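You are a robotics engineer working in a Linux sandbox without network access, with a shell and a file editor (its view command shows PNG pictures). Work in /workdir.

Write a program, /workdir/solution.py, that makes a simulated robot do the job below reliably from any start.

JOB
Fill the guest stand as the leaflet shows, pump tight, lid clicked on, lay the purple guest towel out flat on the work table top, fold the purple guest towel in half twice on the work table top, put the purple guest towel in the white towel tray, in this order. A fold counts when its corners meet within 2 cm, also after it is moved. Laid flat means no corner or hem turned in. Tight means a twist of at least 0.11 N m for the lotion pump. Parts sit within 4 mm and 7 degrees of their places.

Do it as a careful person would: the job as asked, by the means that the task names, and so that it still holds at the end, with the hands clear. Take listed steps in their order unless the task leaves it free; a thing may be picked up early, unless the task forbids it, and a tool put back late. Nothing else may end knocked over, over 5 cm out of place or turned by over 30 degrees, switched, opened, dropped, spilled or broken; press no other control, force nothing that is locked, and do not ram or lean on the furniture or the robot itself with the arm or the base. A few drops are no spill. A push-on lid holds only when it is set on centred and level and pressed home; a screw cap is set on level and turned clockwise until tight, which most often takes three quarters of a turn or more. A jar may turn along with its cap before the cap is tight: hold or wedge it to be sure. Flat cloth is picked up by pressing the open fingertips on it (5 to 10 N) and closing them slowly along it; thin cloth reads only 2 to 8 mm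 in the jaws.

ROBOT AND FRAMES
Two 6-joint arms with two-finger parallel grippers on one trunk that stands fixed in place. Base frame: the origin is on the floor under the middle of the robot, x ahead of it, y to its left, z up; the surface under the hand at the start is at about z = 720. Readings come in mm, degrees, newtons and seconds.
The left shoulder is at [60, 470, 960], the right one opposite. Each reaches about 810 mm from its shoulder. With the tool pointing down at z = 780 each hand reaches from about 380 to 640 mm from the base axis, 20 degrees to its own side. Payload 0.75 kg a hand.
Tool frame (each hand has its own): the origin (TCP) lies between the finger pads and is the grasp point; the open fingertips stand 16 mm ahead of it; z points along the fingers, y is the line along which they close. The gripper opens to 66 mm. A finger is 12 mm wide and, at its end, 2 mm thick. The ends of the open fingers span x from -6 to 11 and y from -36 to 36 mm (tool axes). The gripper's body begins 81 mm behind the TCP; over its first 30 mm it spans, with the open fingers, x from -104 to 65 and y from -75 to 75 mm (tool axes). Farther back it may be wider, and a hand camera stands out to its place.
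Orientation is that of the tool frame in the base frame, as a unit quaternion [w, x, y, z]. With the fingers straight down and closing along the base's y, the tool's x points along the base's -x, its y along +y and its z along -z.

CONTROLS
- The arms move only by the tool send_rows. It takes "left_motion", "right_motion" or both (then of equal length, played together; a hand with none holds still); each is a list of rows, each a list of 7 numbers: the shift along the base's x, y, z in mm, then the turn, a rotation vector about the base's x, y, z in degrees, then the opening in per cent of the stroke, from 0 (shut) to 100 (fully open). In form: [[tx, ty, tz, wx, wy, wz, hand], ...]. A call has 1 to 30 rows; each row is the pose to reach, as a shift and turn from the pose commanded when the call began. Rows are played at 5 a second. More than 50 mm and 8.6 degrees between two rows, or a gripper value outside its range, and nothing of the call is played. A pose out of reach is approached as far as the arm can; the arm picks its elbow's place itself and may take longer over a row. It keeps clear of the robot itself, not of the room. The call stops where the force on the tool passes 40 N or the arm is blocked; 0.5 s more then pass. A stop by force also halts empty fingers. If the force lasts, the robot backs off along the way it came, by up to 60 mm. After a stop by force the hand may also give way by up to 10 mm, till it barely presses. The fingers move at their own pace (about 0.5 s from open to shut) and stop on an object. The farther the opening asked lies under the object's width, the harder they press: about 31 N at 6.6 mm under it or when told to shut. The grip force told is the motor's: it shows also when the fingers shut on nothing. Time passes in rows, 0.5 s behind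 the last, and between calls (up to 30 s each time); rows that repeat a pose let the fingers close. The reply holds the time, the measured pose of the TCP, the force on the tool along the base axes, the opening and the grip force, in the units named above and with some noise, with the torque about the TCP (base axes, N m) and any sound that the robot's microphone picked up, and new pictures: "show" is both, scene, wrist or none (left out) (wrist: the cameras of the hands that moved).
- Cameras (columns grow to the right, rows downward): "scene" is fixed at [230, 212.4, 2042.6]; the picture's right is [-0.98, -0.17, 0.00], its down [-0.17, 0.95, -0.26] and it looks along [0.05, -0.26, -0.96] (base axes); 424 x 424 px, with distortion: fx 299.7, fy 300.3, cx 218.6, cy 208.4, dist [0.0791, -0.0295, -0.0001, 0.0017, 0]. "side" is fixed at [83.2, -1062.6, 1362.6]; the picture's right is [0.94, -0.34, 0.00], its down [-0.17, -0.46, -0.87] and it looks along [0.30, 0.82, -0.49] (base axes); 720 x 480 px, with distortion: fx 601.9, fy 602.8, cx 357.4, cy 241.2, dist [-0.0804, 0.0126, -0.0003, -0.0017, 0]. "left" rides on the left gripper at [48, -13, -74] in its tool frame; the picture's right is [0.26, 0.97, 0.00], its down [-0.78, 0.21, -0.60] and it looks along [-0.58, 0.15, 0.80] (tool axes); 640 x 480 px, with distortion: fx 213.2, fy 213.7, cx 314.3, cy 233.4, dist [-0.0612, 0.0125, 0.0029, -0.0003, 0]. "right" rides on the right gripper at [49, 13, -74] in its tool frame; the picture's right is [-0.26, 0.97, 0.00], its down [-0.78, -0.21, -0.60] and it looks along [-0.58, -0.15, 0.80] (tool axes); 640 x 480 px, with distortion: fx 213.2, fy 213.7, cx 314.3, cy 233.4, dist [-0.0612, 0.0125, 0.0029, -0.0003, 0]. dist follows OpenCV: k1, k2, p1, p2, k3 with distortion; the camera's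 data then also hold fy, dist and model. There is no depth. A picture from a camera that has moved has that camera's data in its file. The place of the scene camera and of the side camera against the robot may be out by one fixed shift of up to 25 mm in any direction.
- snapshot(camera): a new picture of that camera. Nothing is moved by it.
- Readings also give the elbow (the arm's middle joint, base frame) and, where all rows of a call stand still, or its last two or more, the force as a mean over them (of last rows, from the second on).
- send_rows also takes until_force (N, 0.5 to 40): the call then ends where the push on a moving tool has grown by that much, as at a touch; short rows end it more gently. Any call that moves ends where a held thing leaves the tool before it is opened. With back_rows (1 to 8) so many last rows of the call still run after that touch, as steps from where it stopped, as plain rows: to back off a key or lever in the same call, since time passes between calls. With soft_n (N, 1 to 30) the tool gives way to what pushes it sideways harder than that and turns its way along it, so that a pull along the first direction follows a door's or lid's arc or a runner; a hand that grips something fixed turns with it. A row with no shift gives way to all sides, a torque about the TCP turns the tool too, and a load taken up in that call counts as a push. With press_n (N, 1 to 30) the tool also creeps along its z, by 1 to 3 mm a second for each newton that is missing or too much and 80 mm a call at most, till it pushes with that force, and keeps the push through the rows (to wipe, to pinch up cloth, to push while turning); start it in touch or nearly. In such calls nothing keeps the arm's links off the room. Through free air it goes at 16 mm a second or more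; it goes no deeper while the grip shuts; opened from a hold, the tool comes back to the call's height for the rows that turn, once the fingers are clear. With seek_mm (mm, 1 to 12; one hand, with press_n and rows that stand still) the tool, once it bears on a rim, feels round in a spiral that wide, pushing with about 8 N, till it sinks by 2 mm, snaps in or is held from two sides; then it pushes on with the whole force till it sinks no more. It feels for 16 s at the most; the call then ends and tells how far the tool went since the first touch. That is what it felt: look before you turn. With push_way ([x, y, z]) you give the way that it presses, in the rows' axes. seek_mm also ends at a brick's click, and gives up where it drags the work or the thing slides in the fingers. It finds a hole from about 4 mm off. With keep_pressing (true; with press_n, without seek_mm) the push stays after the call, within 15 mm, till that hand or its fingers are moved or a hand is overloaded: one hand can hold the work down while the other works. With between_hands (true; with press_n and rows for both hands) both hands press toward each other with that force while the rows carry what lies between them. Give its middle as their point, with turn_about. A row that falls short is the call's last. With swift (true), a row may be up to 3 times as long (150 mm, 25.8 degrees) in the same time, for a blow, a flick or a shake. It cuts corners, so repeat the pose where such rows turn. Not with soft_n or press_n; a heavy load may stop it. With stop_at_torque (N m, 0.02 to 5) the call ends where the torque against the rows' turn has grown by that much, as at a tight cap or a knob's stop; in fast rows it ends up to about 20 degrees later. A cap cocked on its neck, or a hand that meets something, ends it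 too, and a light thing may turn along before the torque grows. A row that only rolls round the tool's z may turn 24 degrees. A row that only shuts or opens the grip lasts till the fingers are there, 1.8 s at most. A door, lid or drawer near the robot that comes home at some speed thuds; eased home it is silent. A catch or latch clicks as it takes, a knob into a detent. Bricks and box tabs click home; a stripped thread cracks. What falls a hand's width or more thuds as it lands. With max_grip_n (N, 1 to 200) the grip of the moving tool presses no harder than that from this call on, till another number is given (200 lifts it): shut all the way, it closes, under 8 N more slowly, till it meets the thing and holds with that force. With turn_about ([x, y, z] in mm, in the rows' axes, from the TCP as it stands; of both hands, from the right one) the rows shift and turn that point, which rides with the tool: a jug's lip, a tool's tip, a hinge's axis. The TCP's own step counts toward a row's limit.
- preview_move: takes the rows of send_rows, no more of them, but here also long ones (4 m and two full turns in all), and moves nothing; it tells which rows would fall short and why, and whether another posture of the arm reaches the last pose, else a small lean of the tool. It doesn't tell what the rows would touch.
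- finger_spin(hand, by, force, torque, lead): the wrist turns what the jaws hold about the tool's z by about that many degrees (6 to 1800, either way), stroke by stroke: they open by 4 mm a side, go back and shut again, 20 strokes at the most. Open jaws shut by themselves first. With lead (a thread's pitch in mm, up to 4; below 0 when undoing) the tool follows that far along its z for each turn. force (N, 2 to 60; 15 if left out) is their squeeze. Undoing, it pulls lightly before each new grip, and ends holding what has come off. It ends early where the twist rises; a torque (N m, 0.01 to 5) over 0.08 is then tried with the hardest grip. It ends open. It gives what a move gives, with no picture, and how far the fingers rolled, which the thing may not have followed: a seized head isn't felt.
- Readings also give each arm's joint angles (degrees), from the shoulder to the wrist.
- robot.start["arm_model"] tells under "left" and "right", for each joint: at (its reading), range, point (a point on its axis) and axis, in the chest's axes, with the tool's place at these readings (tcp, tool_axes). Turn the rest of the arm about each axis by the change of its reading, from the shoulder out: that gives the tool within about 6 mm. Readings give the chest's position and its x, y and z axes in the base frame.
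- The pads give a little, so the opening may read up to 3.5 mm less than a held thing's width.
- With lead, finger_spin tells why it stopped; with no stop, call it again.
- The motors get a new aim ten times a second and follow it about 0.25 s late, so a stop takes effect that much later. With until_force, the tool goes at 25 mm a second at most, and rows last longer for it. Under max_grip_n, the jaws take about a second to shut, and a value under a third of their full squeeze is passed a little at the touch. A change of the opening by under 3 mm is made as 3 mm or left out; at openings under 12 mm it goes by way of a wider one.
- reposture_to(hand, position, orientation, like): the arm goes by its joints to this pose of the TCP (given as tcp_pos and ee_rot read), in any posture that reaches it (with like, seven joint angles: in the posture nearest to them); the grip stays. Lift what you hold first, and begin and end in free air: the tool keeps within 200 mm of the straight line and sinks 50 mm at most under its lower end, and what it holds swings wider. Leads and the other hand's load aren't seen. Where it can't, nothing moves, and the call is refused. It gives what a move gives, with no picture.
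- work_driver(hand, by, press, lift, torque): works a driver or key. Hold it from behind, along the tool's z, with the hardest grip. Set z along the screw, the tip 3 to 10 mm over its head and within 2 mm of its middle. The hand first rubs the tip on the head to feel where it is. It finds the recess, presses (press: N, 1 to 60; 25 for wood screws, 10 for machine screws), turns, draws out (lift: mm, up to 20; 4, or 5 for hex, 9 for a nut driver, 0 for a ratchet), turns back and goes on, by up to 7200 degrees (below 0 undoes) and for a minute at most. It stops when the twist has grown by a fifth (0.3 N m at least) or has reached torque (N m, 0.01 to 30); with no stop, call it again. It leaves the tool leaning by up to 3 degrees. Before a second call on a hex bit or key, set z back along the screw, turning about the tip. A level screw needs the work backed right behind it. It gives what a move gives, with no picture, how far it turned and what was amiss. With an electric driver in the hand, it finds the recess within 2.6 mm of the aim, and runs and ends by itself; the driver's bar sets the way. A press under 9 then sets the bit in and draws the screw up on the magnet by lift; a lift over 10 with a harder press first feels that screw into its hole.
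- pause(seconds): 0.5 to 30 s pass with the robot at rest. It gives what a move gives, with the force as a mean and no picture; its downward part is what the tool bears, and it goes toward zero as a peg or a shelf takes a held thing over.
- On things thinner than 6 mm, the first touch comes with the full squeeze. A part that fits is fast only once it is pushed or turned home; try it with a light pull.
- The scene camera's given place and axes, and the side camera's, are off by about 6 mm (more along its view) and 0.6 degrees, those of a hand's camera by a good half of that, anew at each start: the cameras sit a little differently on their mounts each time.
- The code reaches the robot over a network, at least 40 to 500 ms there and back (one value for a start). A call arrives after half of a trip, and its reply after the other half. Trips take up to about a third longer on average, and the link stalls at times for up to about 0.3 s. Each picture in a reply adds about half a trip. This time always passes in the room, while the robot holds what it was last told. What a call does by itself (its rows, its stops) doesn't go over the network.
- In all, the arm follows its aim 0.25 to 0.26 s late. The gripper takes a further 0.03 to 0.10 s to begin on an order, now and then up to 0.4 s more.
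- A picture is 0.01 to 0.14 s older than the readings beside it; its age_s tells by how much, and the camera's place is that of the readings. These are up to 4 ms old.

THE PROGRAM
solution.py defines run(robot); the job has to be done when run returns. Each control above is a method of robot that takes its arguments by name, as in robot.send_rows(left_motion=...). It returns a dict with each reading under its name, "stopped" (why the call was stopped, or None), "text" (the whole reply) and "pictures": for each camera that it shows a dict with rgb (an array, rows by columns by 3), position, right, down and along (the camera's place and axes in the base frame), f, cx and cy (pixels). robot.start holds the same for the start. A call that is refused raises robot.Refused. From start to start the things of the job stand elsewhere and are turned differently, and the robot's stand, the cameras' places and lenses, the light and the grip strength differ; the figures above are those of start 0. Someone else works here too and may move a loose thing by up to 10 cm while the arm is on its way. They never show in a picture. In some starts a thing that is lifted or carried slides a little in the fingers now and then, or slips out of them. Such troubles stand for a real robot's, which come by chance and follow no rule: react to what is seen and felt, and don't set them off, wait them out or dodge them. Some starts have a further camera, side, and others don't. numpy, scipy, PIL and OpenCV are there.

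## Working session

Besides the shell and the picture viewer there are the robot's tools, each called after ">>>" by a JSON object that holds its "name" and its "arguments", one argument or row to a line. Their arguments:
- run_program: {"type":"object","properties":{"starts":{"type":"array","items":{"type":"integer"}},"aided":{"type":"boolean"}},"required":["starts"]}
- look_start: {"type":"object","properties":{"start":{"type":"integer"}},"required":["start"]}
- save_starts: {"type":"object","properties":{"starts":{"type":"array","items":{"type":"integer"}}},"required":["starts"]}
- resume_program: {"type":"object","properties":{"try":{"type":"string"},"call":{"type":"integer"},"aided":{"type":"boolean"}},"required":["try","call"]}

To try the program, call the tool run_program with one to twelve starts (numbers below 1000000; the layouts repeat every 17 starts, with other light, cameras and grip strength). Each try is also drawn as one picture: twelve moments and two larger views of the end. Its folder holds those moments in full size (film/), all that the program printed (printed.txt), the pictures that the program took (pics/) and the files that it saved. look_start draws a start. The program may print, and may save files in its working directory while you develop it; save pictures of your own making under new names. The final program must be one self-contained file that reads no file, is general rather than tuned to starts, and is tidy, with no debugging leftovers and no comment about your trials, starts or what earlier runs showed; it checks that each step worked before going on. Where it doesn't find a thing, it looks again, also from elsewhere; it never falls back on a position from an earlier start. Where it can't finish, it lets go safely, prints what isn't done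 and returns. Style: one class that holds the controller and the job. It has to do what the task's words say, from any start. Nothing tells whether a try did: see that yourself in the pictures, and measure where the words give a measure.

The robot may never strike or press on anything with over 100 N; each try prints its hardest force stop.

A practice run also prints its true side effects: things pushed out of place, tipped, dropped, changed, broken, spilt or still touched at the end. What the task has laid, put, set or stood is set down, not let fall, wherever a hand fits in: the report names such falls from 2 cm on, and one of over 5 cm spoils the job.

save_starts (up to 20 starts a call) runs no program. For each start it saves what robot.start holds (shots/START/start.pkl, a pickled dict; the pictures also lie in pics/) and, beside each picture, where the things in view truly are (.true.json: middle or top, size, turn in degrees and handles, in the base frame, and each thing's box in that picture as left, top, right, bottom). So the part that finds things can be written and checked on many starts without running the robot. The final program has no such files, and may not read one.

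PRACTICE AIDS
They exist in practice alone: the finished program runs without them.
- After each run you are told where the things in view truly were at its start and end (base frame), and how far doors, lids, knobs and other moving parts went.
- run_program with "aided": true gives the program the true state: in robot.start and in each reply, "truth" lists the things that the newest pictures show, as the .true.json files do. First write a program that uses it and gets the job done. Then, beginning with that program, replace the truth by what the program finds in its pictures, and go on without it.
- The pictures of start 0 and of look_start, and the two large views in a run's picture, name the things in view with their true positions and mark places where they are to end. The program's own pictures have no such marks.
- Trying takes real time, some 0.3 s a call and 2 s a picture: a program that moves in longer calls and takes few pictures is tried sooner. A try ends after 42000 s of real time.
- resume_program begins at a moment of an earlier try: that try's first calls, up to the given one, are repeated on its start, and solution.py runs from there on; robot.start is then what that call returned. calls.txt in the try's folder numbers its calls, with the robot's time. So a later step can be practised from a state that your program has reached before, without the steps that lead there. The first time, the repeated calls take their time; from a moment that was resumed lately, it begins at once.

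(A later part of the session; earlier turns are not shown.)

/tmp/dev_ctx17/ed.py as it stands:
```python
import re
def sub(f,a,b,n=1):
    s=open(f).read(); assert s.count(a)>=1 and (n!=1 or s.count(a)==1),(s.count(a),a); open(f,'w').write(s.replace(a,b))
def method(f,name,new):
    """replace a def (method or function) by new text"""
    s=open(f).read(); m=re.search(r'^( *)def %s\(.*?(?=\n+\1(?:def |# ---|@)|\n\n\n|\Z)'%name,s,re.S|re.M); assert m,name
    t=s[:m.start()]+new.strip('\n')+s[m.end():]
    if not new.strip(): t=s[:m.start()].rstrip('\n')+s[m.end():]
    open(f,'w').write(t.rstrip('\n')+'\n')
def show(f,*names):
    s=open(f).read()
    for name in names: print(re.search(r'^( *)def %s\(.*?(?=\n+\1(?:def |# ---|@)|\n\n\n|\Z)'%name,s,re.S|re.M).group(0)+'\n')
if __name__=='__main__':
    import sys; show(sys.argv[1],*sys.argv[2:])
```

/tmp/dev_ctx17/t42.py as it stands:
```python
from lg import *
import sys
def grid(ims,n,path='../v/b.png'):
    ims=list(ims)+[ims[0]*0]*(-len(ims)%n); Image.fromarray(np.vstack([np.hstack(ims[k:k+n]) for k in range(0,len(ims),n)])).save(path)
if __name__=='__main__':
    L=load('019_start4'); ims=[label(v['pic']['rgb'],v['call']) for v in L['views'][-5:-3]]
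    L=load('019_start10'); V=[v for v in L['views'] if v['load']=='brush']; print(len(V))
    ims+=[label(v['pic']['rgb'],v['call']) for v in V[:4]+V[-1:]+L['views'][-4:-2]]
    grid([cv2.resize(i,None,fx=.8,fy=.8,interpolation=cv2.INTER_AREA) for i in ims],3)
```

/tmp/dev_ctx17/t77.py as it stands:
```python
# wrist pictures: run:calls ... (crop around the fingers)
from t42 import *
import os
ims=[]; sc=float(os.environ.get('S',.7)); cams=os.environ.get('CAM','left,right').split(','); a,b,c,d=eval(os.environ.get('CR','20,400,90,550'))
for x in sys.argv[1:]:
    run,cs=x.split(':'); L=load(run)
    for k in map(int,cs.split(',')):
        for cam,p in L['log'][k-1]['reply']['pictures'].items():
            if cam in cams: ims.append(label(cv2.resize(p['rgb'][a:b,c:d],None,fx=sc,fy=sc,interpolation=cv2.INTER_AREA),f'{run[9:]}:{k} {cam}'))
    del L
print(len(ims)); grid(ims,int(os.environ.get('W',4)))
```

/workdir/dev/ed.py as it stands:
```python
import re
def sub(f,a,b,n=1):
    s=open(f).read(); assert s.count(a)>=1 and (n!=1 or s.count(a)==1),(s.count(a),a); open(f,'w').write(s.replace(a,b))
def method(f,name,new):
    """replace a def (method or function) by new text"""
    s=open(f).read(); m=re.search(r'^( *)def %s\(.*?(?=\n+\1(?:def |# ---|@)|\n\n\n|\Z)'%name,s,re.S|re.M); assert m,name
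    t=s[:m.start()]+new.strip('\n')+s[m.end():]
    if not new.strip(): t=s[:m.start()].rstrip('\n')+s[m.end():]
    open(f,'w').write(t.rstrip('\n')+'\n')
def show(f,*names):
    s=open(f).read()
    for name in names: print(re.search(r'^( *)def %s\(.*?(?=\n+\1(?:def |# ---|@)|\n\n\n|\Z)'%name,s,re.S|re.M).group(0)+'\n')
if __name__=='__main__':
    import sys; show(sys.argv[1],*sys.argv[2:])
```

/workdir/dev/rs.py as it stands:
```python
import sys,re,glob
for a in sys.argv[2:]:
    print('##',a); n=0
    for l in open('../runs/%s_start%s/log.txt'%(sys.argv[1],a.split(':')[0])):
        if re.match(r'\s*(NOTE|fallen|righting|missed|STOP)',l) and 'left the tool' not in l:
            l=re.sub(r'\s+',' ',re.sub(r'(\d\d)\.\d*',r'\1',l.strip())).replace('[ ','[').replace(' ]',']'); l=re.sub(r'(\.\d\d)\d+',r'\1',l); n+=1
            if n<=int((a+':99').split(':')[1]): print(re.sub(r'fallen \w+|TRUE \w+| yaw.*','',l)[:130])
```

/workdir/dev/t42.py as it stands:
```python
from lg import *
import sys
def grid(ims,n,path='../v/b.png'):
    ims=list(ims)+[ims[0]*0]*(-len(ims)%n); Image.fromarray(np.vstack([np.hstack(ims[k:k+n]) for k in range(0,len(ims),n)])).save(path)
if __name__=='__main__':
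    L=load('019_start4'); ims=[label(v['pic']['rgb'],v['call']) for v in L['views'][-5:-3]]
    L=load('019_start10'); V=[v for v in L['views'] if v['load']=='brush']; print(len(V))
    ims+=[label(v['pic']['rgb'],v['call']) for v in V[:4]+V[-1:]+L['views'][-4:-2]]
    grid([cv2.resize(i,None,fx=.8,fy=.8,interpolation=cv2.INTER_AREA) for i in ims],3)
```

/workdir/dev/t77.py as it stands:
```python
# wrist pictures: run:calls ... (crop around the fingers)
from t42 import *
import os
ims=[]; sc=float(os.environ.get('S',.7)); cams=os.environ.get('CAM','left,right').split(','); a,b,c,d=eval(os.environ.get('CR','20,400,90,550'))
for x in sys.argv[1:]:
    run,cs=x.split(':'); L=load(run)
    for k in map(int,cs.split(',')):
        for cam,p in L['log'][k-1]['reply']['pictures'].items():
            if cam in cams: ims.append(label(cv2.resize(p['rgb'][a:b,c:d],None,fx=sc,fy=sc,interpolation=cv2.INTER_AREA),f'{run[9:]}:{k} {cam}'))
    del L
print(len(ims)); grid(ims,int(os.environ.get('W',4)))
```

View /workdir/v/b.png

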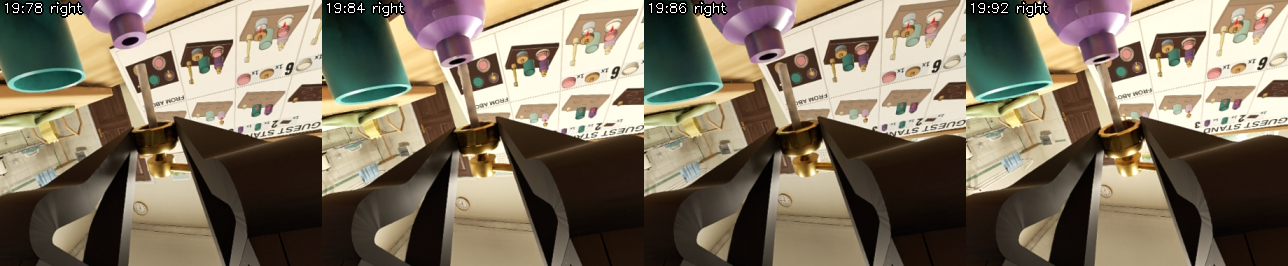

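```bash
cd /workdir/dev && python ed.py job_stand.py let_go; python rs.py 064 29:14 24:14 32:24 | cut -c1-200; awk '/righting True/{f=1} f' ../runs/064_start29/log.txt | grep -v "load \|tip \|under " | cut -c1-200 | head -30
```

```text
    def let_go(self):
        """Open the fingers and draw the hand up clear of the load; within the dish's rim they have hardly room to open."""
        name, top = self.load, BULK[self.load][1]
        self.move('right', self.pose('right'))
        self.note(name, self.load_foot())
        self.load = None
        if name == 'soap' and self.tips('right')[2] < self.where('dish')[2] + BULK['dish'][1] + 3:
            self.grip({'right': self.gap('right') + 4.5}, 4)
            self.move('right', lifted(self.pose('right'), 8), speed=30)
        self.grip({'right': min(STROKE, self.gap('right') + 14)}, 4)
        self.move('right', lifted(self.pose('right'), self.where(name)[2] + top + 15 - self.tips('right')[2]), speed=70, show=True)

## 29:14
NOTE DROP pump 5 43
 0.87 [387 -496 743] 103  [-105 -107 -12] tilt 105
 0.8 [387 -495 744] 105 52
righting False 7 10 6 0.7 [0.8 -0.1 -0.5] 53
 0.83 [496 -234 743] 105  [-12 158 -12] tilt 105
 0.79 [495 -235 746] 106 69
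righting False 6 20 -179 0.83 [0.7 1.3 -0.4] 71
 0.84 [518 -197 738] 99  [-18 166 -12] tilt 105
 0.77 [518 -197 740] 100 87
righting False 1 10 103 0.73 [0.8 0.7 -1.1] 88
 0.84 [561 -245 742] 101  [-3. 168 -12] tilt 105
 0.78 [560 -246 746] 108 105
righting True 38 70 151 0.81 [0.5 0.8 -1.] 106
NOTE the pump was not found 154 424
## 24:14
NOTE DROP pump 6 39
 0.83 [437 -535 782] 172  [-130 -151 0.] tilt 180
 0.81 [436 -537 784] 178 48
NOTE there is no room for the hand 48 106
NOTE the pump was not found 58 137
 0.82 [434 -538 781] 178  [-130 -151 0.] tilt 180
 0.81 [434 -538 784] 178 63
NOTE there is no room for the hand 63 153
NOTE the pump was not found 73 184
 0.81 [432 -537 783] 177  [-130 -151 0.] tilt 180
 0.9 [433 -538 783] 178 78
NOTE there is no room for the hand 78 200
NOTE given up a step went wrong again and again
## 32:24
NOTE DROP pump 9 37
 0.84 [380 -466 743] 103  [-78 -104 -9.] tilt 105
 0.73 [381 -467 746] 108 46
righting False 20 0 -76 0.78 [0.1 0.1 0.3] 47
STOP 50 stopped in row 9 (right hand): the force on the tool changed by as much as was asked; the commanded pose now lies on the r
missed [-0.1 4.8 -9.2 -0.4 0.4 -0.8] 39
 0.84 [381 -466 739] 99  [-78 -104 -9.] tilt 105
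 0.74 [381 -467 746] 107 58
righting False 14 10 -77 0.79 [0.8 -0.9 -1.3] 59
STOP 62 stopped in row 8 (right hand): the force on the tool changed by as much as was asked; the commanded pose now lies on the r
missed [-0.8 2.2 -11 0.1 0.6 -0.5] 38
 0.83 [381 -466 739] 98  [-78 -104 -9.] tilt 105
 0.71 [380 -467 744] 103 70
righting False 11 5 -75 0.79 [0.1 0. -0.8] 71
STOP 73 stopped in row 8 (right hand): the force on the tool changed by as much as was asked; the commanded pose now lies on the r
missed [1.9 2.8 -11 -0.3 -0.1 -0.5] 38
 0.85 [380 -467 739] 99  [-78 -104 -9.] tilt 105
 0.76 [380 -467 744] 103 81
righting False 11 5 105 0.64 [-0.9 1. -0.2] 82
STOP 85 stopped in row 8 (right hand): the force on the tool changed by as much as was asked; the commanded pose now lies on the r
missed [1.2 2.7 -11 -0.2 -0.1 -0.8] 37
 0.85 [380 -466 740] 99  [-78 -104 -9.] tilt 105
 0.74 [380 -467 745] 105 93
righting False 10 10 104 0.72 [-0.1 0.4 -1.7] 94
  righting True 38 70 151 0.81 [ 0.5  0.8 -1. ] 106
  aligned 5 [-0.8  0.  -0.2]
  lowered 0.9116355194814787 [ 1.8  0.9 17.9] [3.6, 1.3, -1.2]
  seated [5.1 1.2 8.2] [-2.3, -0.2, 4.8]
  aligned 3 [-0.1 -0.1 -0.1]
  lowered -0.8984156867732054 [-0.7 -0.9 16.1] [-0.7, 0.6, -2.8]
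  seated [-1.2 -0.1 -0.4] [0.4, -0.5, -2.4]
  aligned 5 [-0.8  0.8  0.5]
  aligned 5 [ 1.7 -0.3  0.9]
  aligned 2 [ 0.1  0.8 -0.6]
NOTE the pump was not found 154 424.9
  fallen pump 0.55 [ 564.8 -259.5  750.2] 112.51945003271727 TRUE pump [ 24. 168.  -6.] tilt 113 yaw 2.0
  fallen pump 0.62 [ 563.6 -260.   752.5] 113.21693864809906 159
  righting False 10 15 -84 0.6 [ 0.6 -0.4 -0.4] 160
  fallen pump 0.68 [ 560.9 -251.7  729.7] 80.92233765003924 TRUE pump [ -1. 162.   4.] tilt 90 yaw 54.0
  fallen pump 0.73 [ 561.5 -253.5  739. ] 89.26674129717355 177
  righting True 44 45 -36 0.85 [ 4.  -0.6  0.7] 178
  aligned 5 [ 2.1 -0.5 -0.8]
  lowered -0.9469086776886115 [ 0.  -0.5 16.1] [7.9, -0.5, -3.1]
  seated [ 0.6 -0.3  1.9] [-2.2, 0.5, -2.7]
  aligned 5 [ 2.3 -0.1  4.2]
  aligned 5 [1.9 0.2 3.7]
  aligned 5 [2.  0.7 3.7]
NOTE the pump was not found 223 605.1
  fallen pump 0.67 [ 472.6 -343.7  721.3] 28.32041336932579 TRUE pump [-30.  54.  24.] tilt 90 yaw -97.0
  fallen pump 0.49 [ 484.8 -329.7  778.6] 165.430044650994 228
  fallen pump 0.55 [ 602.1 -610.1  775.4] 146.83264804918147 TRUE pump [-30.  54.  24.] tilt 90 yaw -97.0
  fallen pump 0.65 [ 672.3 -771.2  764.1] 98.91660665979812 233
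NOTE there is no room for the hand 233 647.0
NOTE the pump was not found 238 670.8
```

```bash
cd /workdir/dev && awk '/righting True/{f=1} f' ../runs/064_start21/log.txt | grep -v "load \|tip \|under " | cut -c1-200 | head -30; echo; awk '/righting True/{f=1} f' ../runs/064_start20/log.txt | grep -v "load \|tip \|under " | cut -c1-200 | head -24; grep -n "holder\|^TUBE\|^PUMP" things.py | head
```

```text
  righting True 24 65 -178 0.68 [ 0.5  1.2 -1.3] 89
  aligned 3 [-0.3  0.1 -0.3]
  lowered 0.1557648184360687 [ 0.3  1.1 17.2] [1.0, 1.5, -3.4]
  seated [0.5 0.7 0.1] [0.5, -0.1, -0.7]
  aligned 3 [-0.3  0.7 -0.3]
  aligned 4 [-0.7 -0.1 -0.6]
  aligned 2 [ 0.5 -0.1 -0.9]
  aligned 1 [ 0.6  0.2 -1.3]
  lowered -0.3571484107175138 [ 1.   1.2 16.6] [5.5, 2.0, -0.6]
  seated [-0.4  0.5  0.4] [-0.7, -0.5, 0.5]
  aligned 5 [2.3 2.3 3.8]
  aligned 5 [0.4 4.4 3.4]
  aligned 5 [2.5 2.4 4. ]
    press [4.1 1.2 0. ] [1.0, 3.9, 19.6] 0.5057664527948873 []
    press [ 0. -0. -0.] [2.7, 4.5, 16.4] -0.0930617527327513 []
    press [-1.3 -0.5 -0. ] [1.8, 3.7, 13.5] -0.0790967759526211 []
  turn -136 [  9.3 -19.9  51. ] [0.3, -1.6, 16.8] 0.11 False
== screw the pump tight (163) 383.3
  flask seen 0.0
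  pump seen 0.16 [ 3.3 -2.9 37.3] TRUE pump [31. 46. 62.] tilt 0 yaw -76.0 TRUE flask [36. 47. 24.] tilt 0 yaw 12.0
  flask seen 0.0
  pump seen 0.13 [ 3.4 -3.1 36.6] TRUE pump [32. 47. 62.] tilt 1 yaw -76.0 TRUE flask [36. 48. 24.] tilt 1 yaw 12.0
  STOP 166 stopped in row 6 (right hand): the force on the tool passed its limit at 49 N (the readings are from after the stop); the commanded pose is now the measured one ['stops so far: 1, the harde
  flask seen 0.0
  pump seen 0.04 [ 3.4 -3.1 36.9] TRUE pump [31. 46. 62.] tilt 0 yaw -76.0 TRUE flask [36. 47. 24.] tilt 0 yaw 12.0
  flask seen 0.0
  pump seen 0.2 [ 3.3 -3.  37.7] TRUE pump [33. 47. 62.] tilt 2 yaw -76.0 TRUE flask [37. 48. 24.] tilt 2 yaw 12.0
  STOP 169 stopped in row 6 (right hand): the force on the tool passed its limit at 50 N (the readings are from after the stop); the commanded pose is now the measured one ['stops so far: 2, the harde
  flask seen 0.0
  pump seen 0.02 [ 3.3 -3.1 37.1] TRUE pump [32. 47. 62.] tilt 0 yaw -76.0 TRUE flask [37. 48. 24.] tilt 0 yaw 12.0

  righting True 38 70 179 0.72 [-0.1  1.6 -1.5] 95
  aligned 4 [0.3 0.3 0.6]
  lowered 0.6225533351079093 [ 1.1  1.1 17.6] [2.4, 1.3, -2.1]
  seated [ 0.9  0.9 -0.2] [1.0, 0.1, -1.5]
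  aligned 2 [-0.1 -0.3 -0.7]
  aligned 2 [ 0.5  0.  -1.6]
  aligned 2 [ 0.9 -0.1 -0.7]
  aligned 5 [-0.8 -0.3 -2.6]
  lowered 7.518186675728202 [ 2.6 -0.2 24.5] [2.7, 1.1, 5.8]
  aligned 5 [-0.8 -0.5 -1.5]
  lowered 8.212958940686349 [ 2.9 -0.4 25.2] [-2.7, -0.9, 1.4]
  aligned 1 [0.4 0.1 1.1]
  lowered -1.89357738612523 [-0.9 -1.1 15.1] [5.1, 1.9, 2.1]
  seated [-1.6 -1.7 -2. ] [-1.5, -1.1, -1.8]
  aligned 2 [ 0.7 -0.5 -1.6]
  aligned 1 [-0.7  0.3  1.6]
  aligned 3 [ 0.4  0.3 -1.3]
    press [ 0.3  0.3 -0. ] [5.3, 2.8, 7.2] -0.3250626328618864 []
  turn -132 [ 2.  -1.  41.8] [5.2, 1.7, 7.5] -0.01 False
== screw the pump tight (170) 383.9
  flask seen 0.66
  pump seen 0.13 [-1.7  1.1 37.1] TRUE pump [-24.  10.  12.] tilt 105 yaw 12.0 TRUE flask [31. 71. 10.] tilt 0 yaw 8.0
  flask seen 0.5
  pump seen 0.09 [-1.6  0.6 37.5] TRUE pump [-24.  10.  12.] tilt 105 yaw 12.0 TRUE flask [31. 71. 10.] tilt 0 yaw 8.0
34:TUBE = SimpleNamespace(solids=[(2.7, 0, 12)], skin=DARKER, rings=[(2.7, 0, 'near', DARKER)] * 2)
35:PUMP_FOOT = 2.0      # the tip of the pump's tube stands this far over the tray's floor
36:PUMP_LOOSE = 39.0    # and this far over the flask's foot before it is screwed down
40:FIXTURES = {'socket': [(9.5, 24, 50)], 'holder': [(9, 0, 45)], 'brush': [(7, 0, 125), (14, 125, 155)]}
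```

```bash
cd /workdir/dev && sed -n 135,170p ../runs/064_start20/calls.txt | tr '\n' ';' | cut -c1-900; python t77.py 064_start20:125,130,150,158,162,164,166,170 064_start21:130,140,146,150,155,158,160,163
```

```text
135 323.1 s send_rows;136 324.4 s send_rows;137 325.6 s send_rows;138 326.9 s send_rows;139 328.8 s send_rows;140 330.3 s send_rows;141 332.0 s send_rows;142 333.4 s send_rows;143 334.6 s send_rows;144 335.8 s send_rows;145 337.0 s send_rows;146 338.2 s send_rows;147 340.4 s send_rows;148 341.9 s send_rows;149 343.7 s send_rows;150 345.7 s send_rows;151 347.8 s send_rows;152 348.0 s snapshot;153 349.9 s send_rows;154 351.2 s send_rows;155 353.1 s send_rows;156 353.3 s snapshot;157 354.8 s send_rows;158 356.9 s send_rows;159 357.1 s snapshot;160 358.7 s send_rows;161 360.0 s send_rows;162 361.4 s send_rows;163 363.3 s send_rows;164 364.4 s send_rows;165 366.1 s send_rows;166 371.6 s send_rows;167 378.9 s send_rows;168 380.0 s send_rows;169 382.1 s send_rows;170 383.9 s send_rows;
6
```

View /workdir/v/b.png

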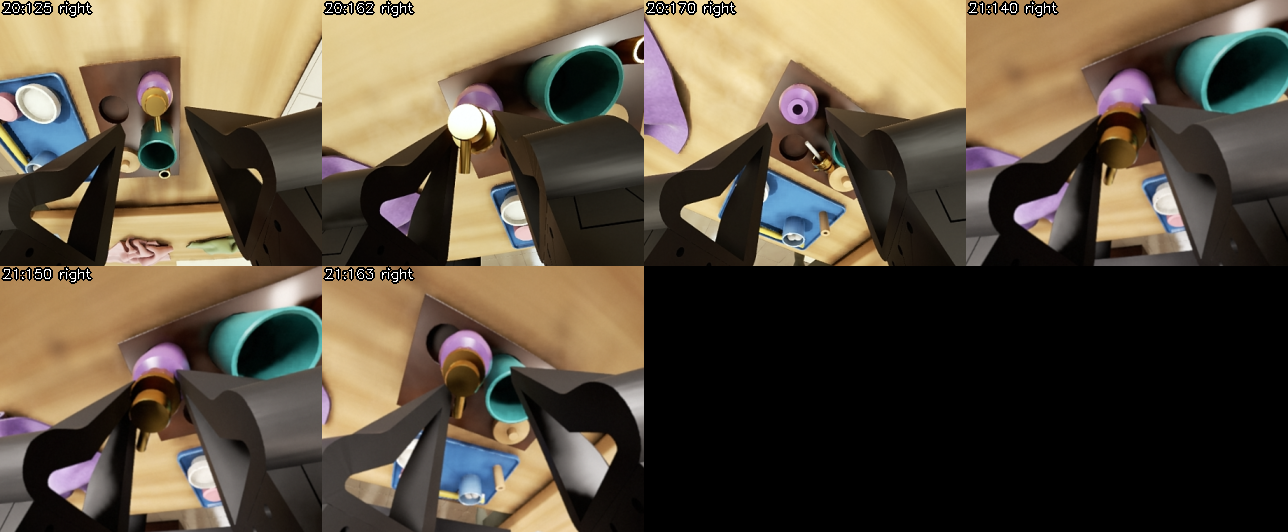

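```bash
cd /workdir/dev && python t77.py 064_start20:$(seq -s, 362 392) && python ed.py job_stand.py find_brush brush_grasp pick_brush
```

```text
17
    def find_brush(self):
        """The pose of the lying brush, and its covariance."""
        for view in self.views_of('right', self.board('blue tray')[:3, 3], 220):
            fits = [fit_round(THINGS['brush'], view, guess, [4, 4, 5, 1.5, 1.5, 4], self.cylinders())
                    for guess in brush_guesses(view, TABLE + 18)]
            pose, cov, share = max(fits, key=lambda fit: fit[2])
            say('  brush', share, pose[:3, 3], pose[:3, 2] * 57.3)
            if share > 0.75:
                return pose, cov
        raise Trouble('the toothbrush was not found')

    def brush_grasp(self, lying, skip=()):
        """A slanting grip on the handle, rolled about it as far as the hand needs for room."""
        left = unit(np.cross([0, 0, 1], lying[:3, 2]))
        axes = np.c_[lying[:3, 2], left, np.cross(lying[:3, 2], left)]
        point = apply(lying, [0, 0, THINGS['brush'].grip[1]])
        depth = 7.0 if point[2] > self.ground(point) + 10 else 10.0
        return self.roomiest([(abs(roll) / 5, tool_at(point, axes @ turn([roll, 0, 0]) @ tool_axes(0, -20), [3, 0, depth]))
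                              for roll in range(-45, 46, 5)], 22, skip, squeeze=5)

    def pick_brush(self):
        self.stands.pop('brush', None)
        for _ in range(5):
            lying, cov = self.find_brush()
            grasp = self.brush_grasp(lying, ['pot'])
            if self.room('right', grasp, 22, surface_of(self.cylinders(set(self.stands) - {'pot'}))) < 4:
                self.park('pot', grasp)
                continue
            in_hand = inverse(grasp) @ lying
            self.travel('right', lifted(grasp @ frame([0, 0, -22]), 30), 30, show=True)
            for back in (22, 0):
                seen, cov, share = fit_round(THINGS['brush'], self.look('right'), lying, cov + np.diag([1, 1, 0.6, 0.3, 0.3, 0.5]) ** 2, self.cylinders())
                say('  brush', share, seen[:3, 3], seen[:3, 2] * 57.3)
                if share < 0.45:
                    break
                swing = np.degrees(np.cross(lying[:3, 2], seen[:3, 2]))
                lying = frame(seen[:3, 3], turn(swing) @ lying[:3, :3])
                grasp = lying @ inverse(in_hand)
                if back:
                    self.move('right', grasp @ frame([0, 0, -back]), 22, speed=60, show=True)
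            else:
                self.settle('right', grasp @ frame([0, 0, -22]), 1.5)
                self.move('right', grasp, speed=30)
                self.settle('right', grasp, 1.2, 2)
                self.grip({'right': 0}, 5)
                say('  closed', self.gap('right'), (inverse(self.pose('right')) @ lying)[:3, 3], in_hand[:3, 3])
                if abs(self.gap('right') - 10.5) < 3:
                    in_hand[[0, 2], 3] = (inverse(self.pose('right')) @ lying)[[0, 2], 3]
                    self.take_load('brush', in_hand)
                    return self.move('right', lifted(self.pose('right'), 30), speed=50, show=True)
                self.grip({'right': 22})
            self.move('right', [self.pose('right') @ frame([0, 0, -22]), lifted(self.pose('right') @ frame([0, 0, -22]), 30)])
        raise Trouble('the toothbrush could not be picked up')
```

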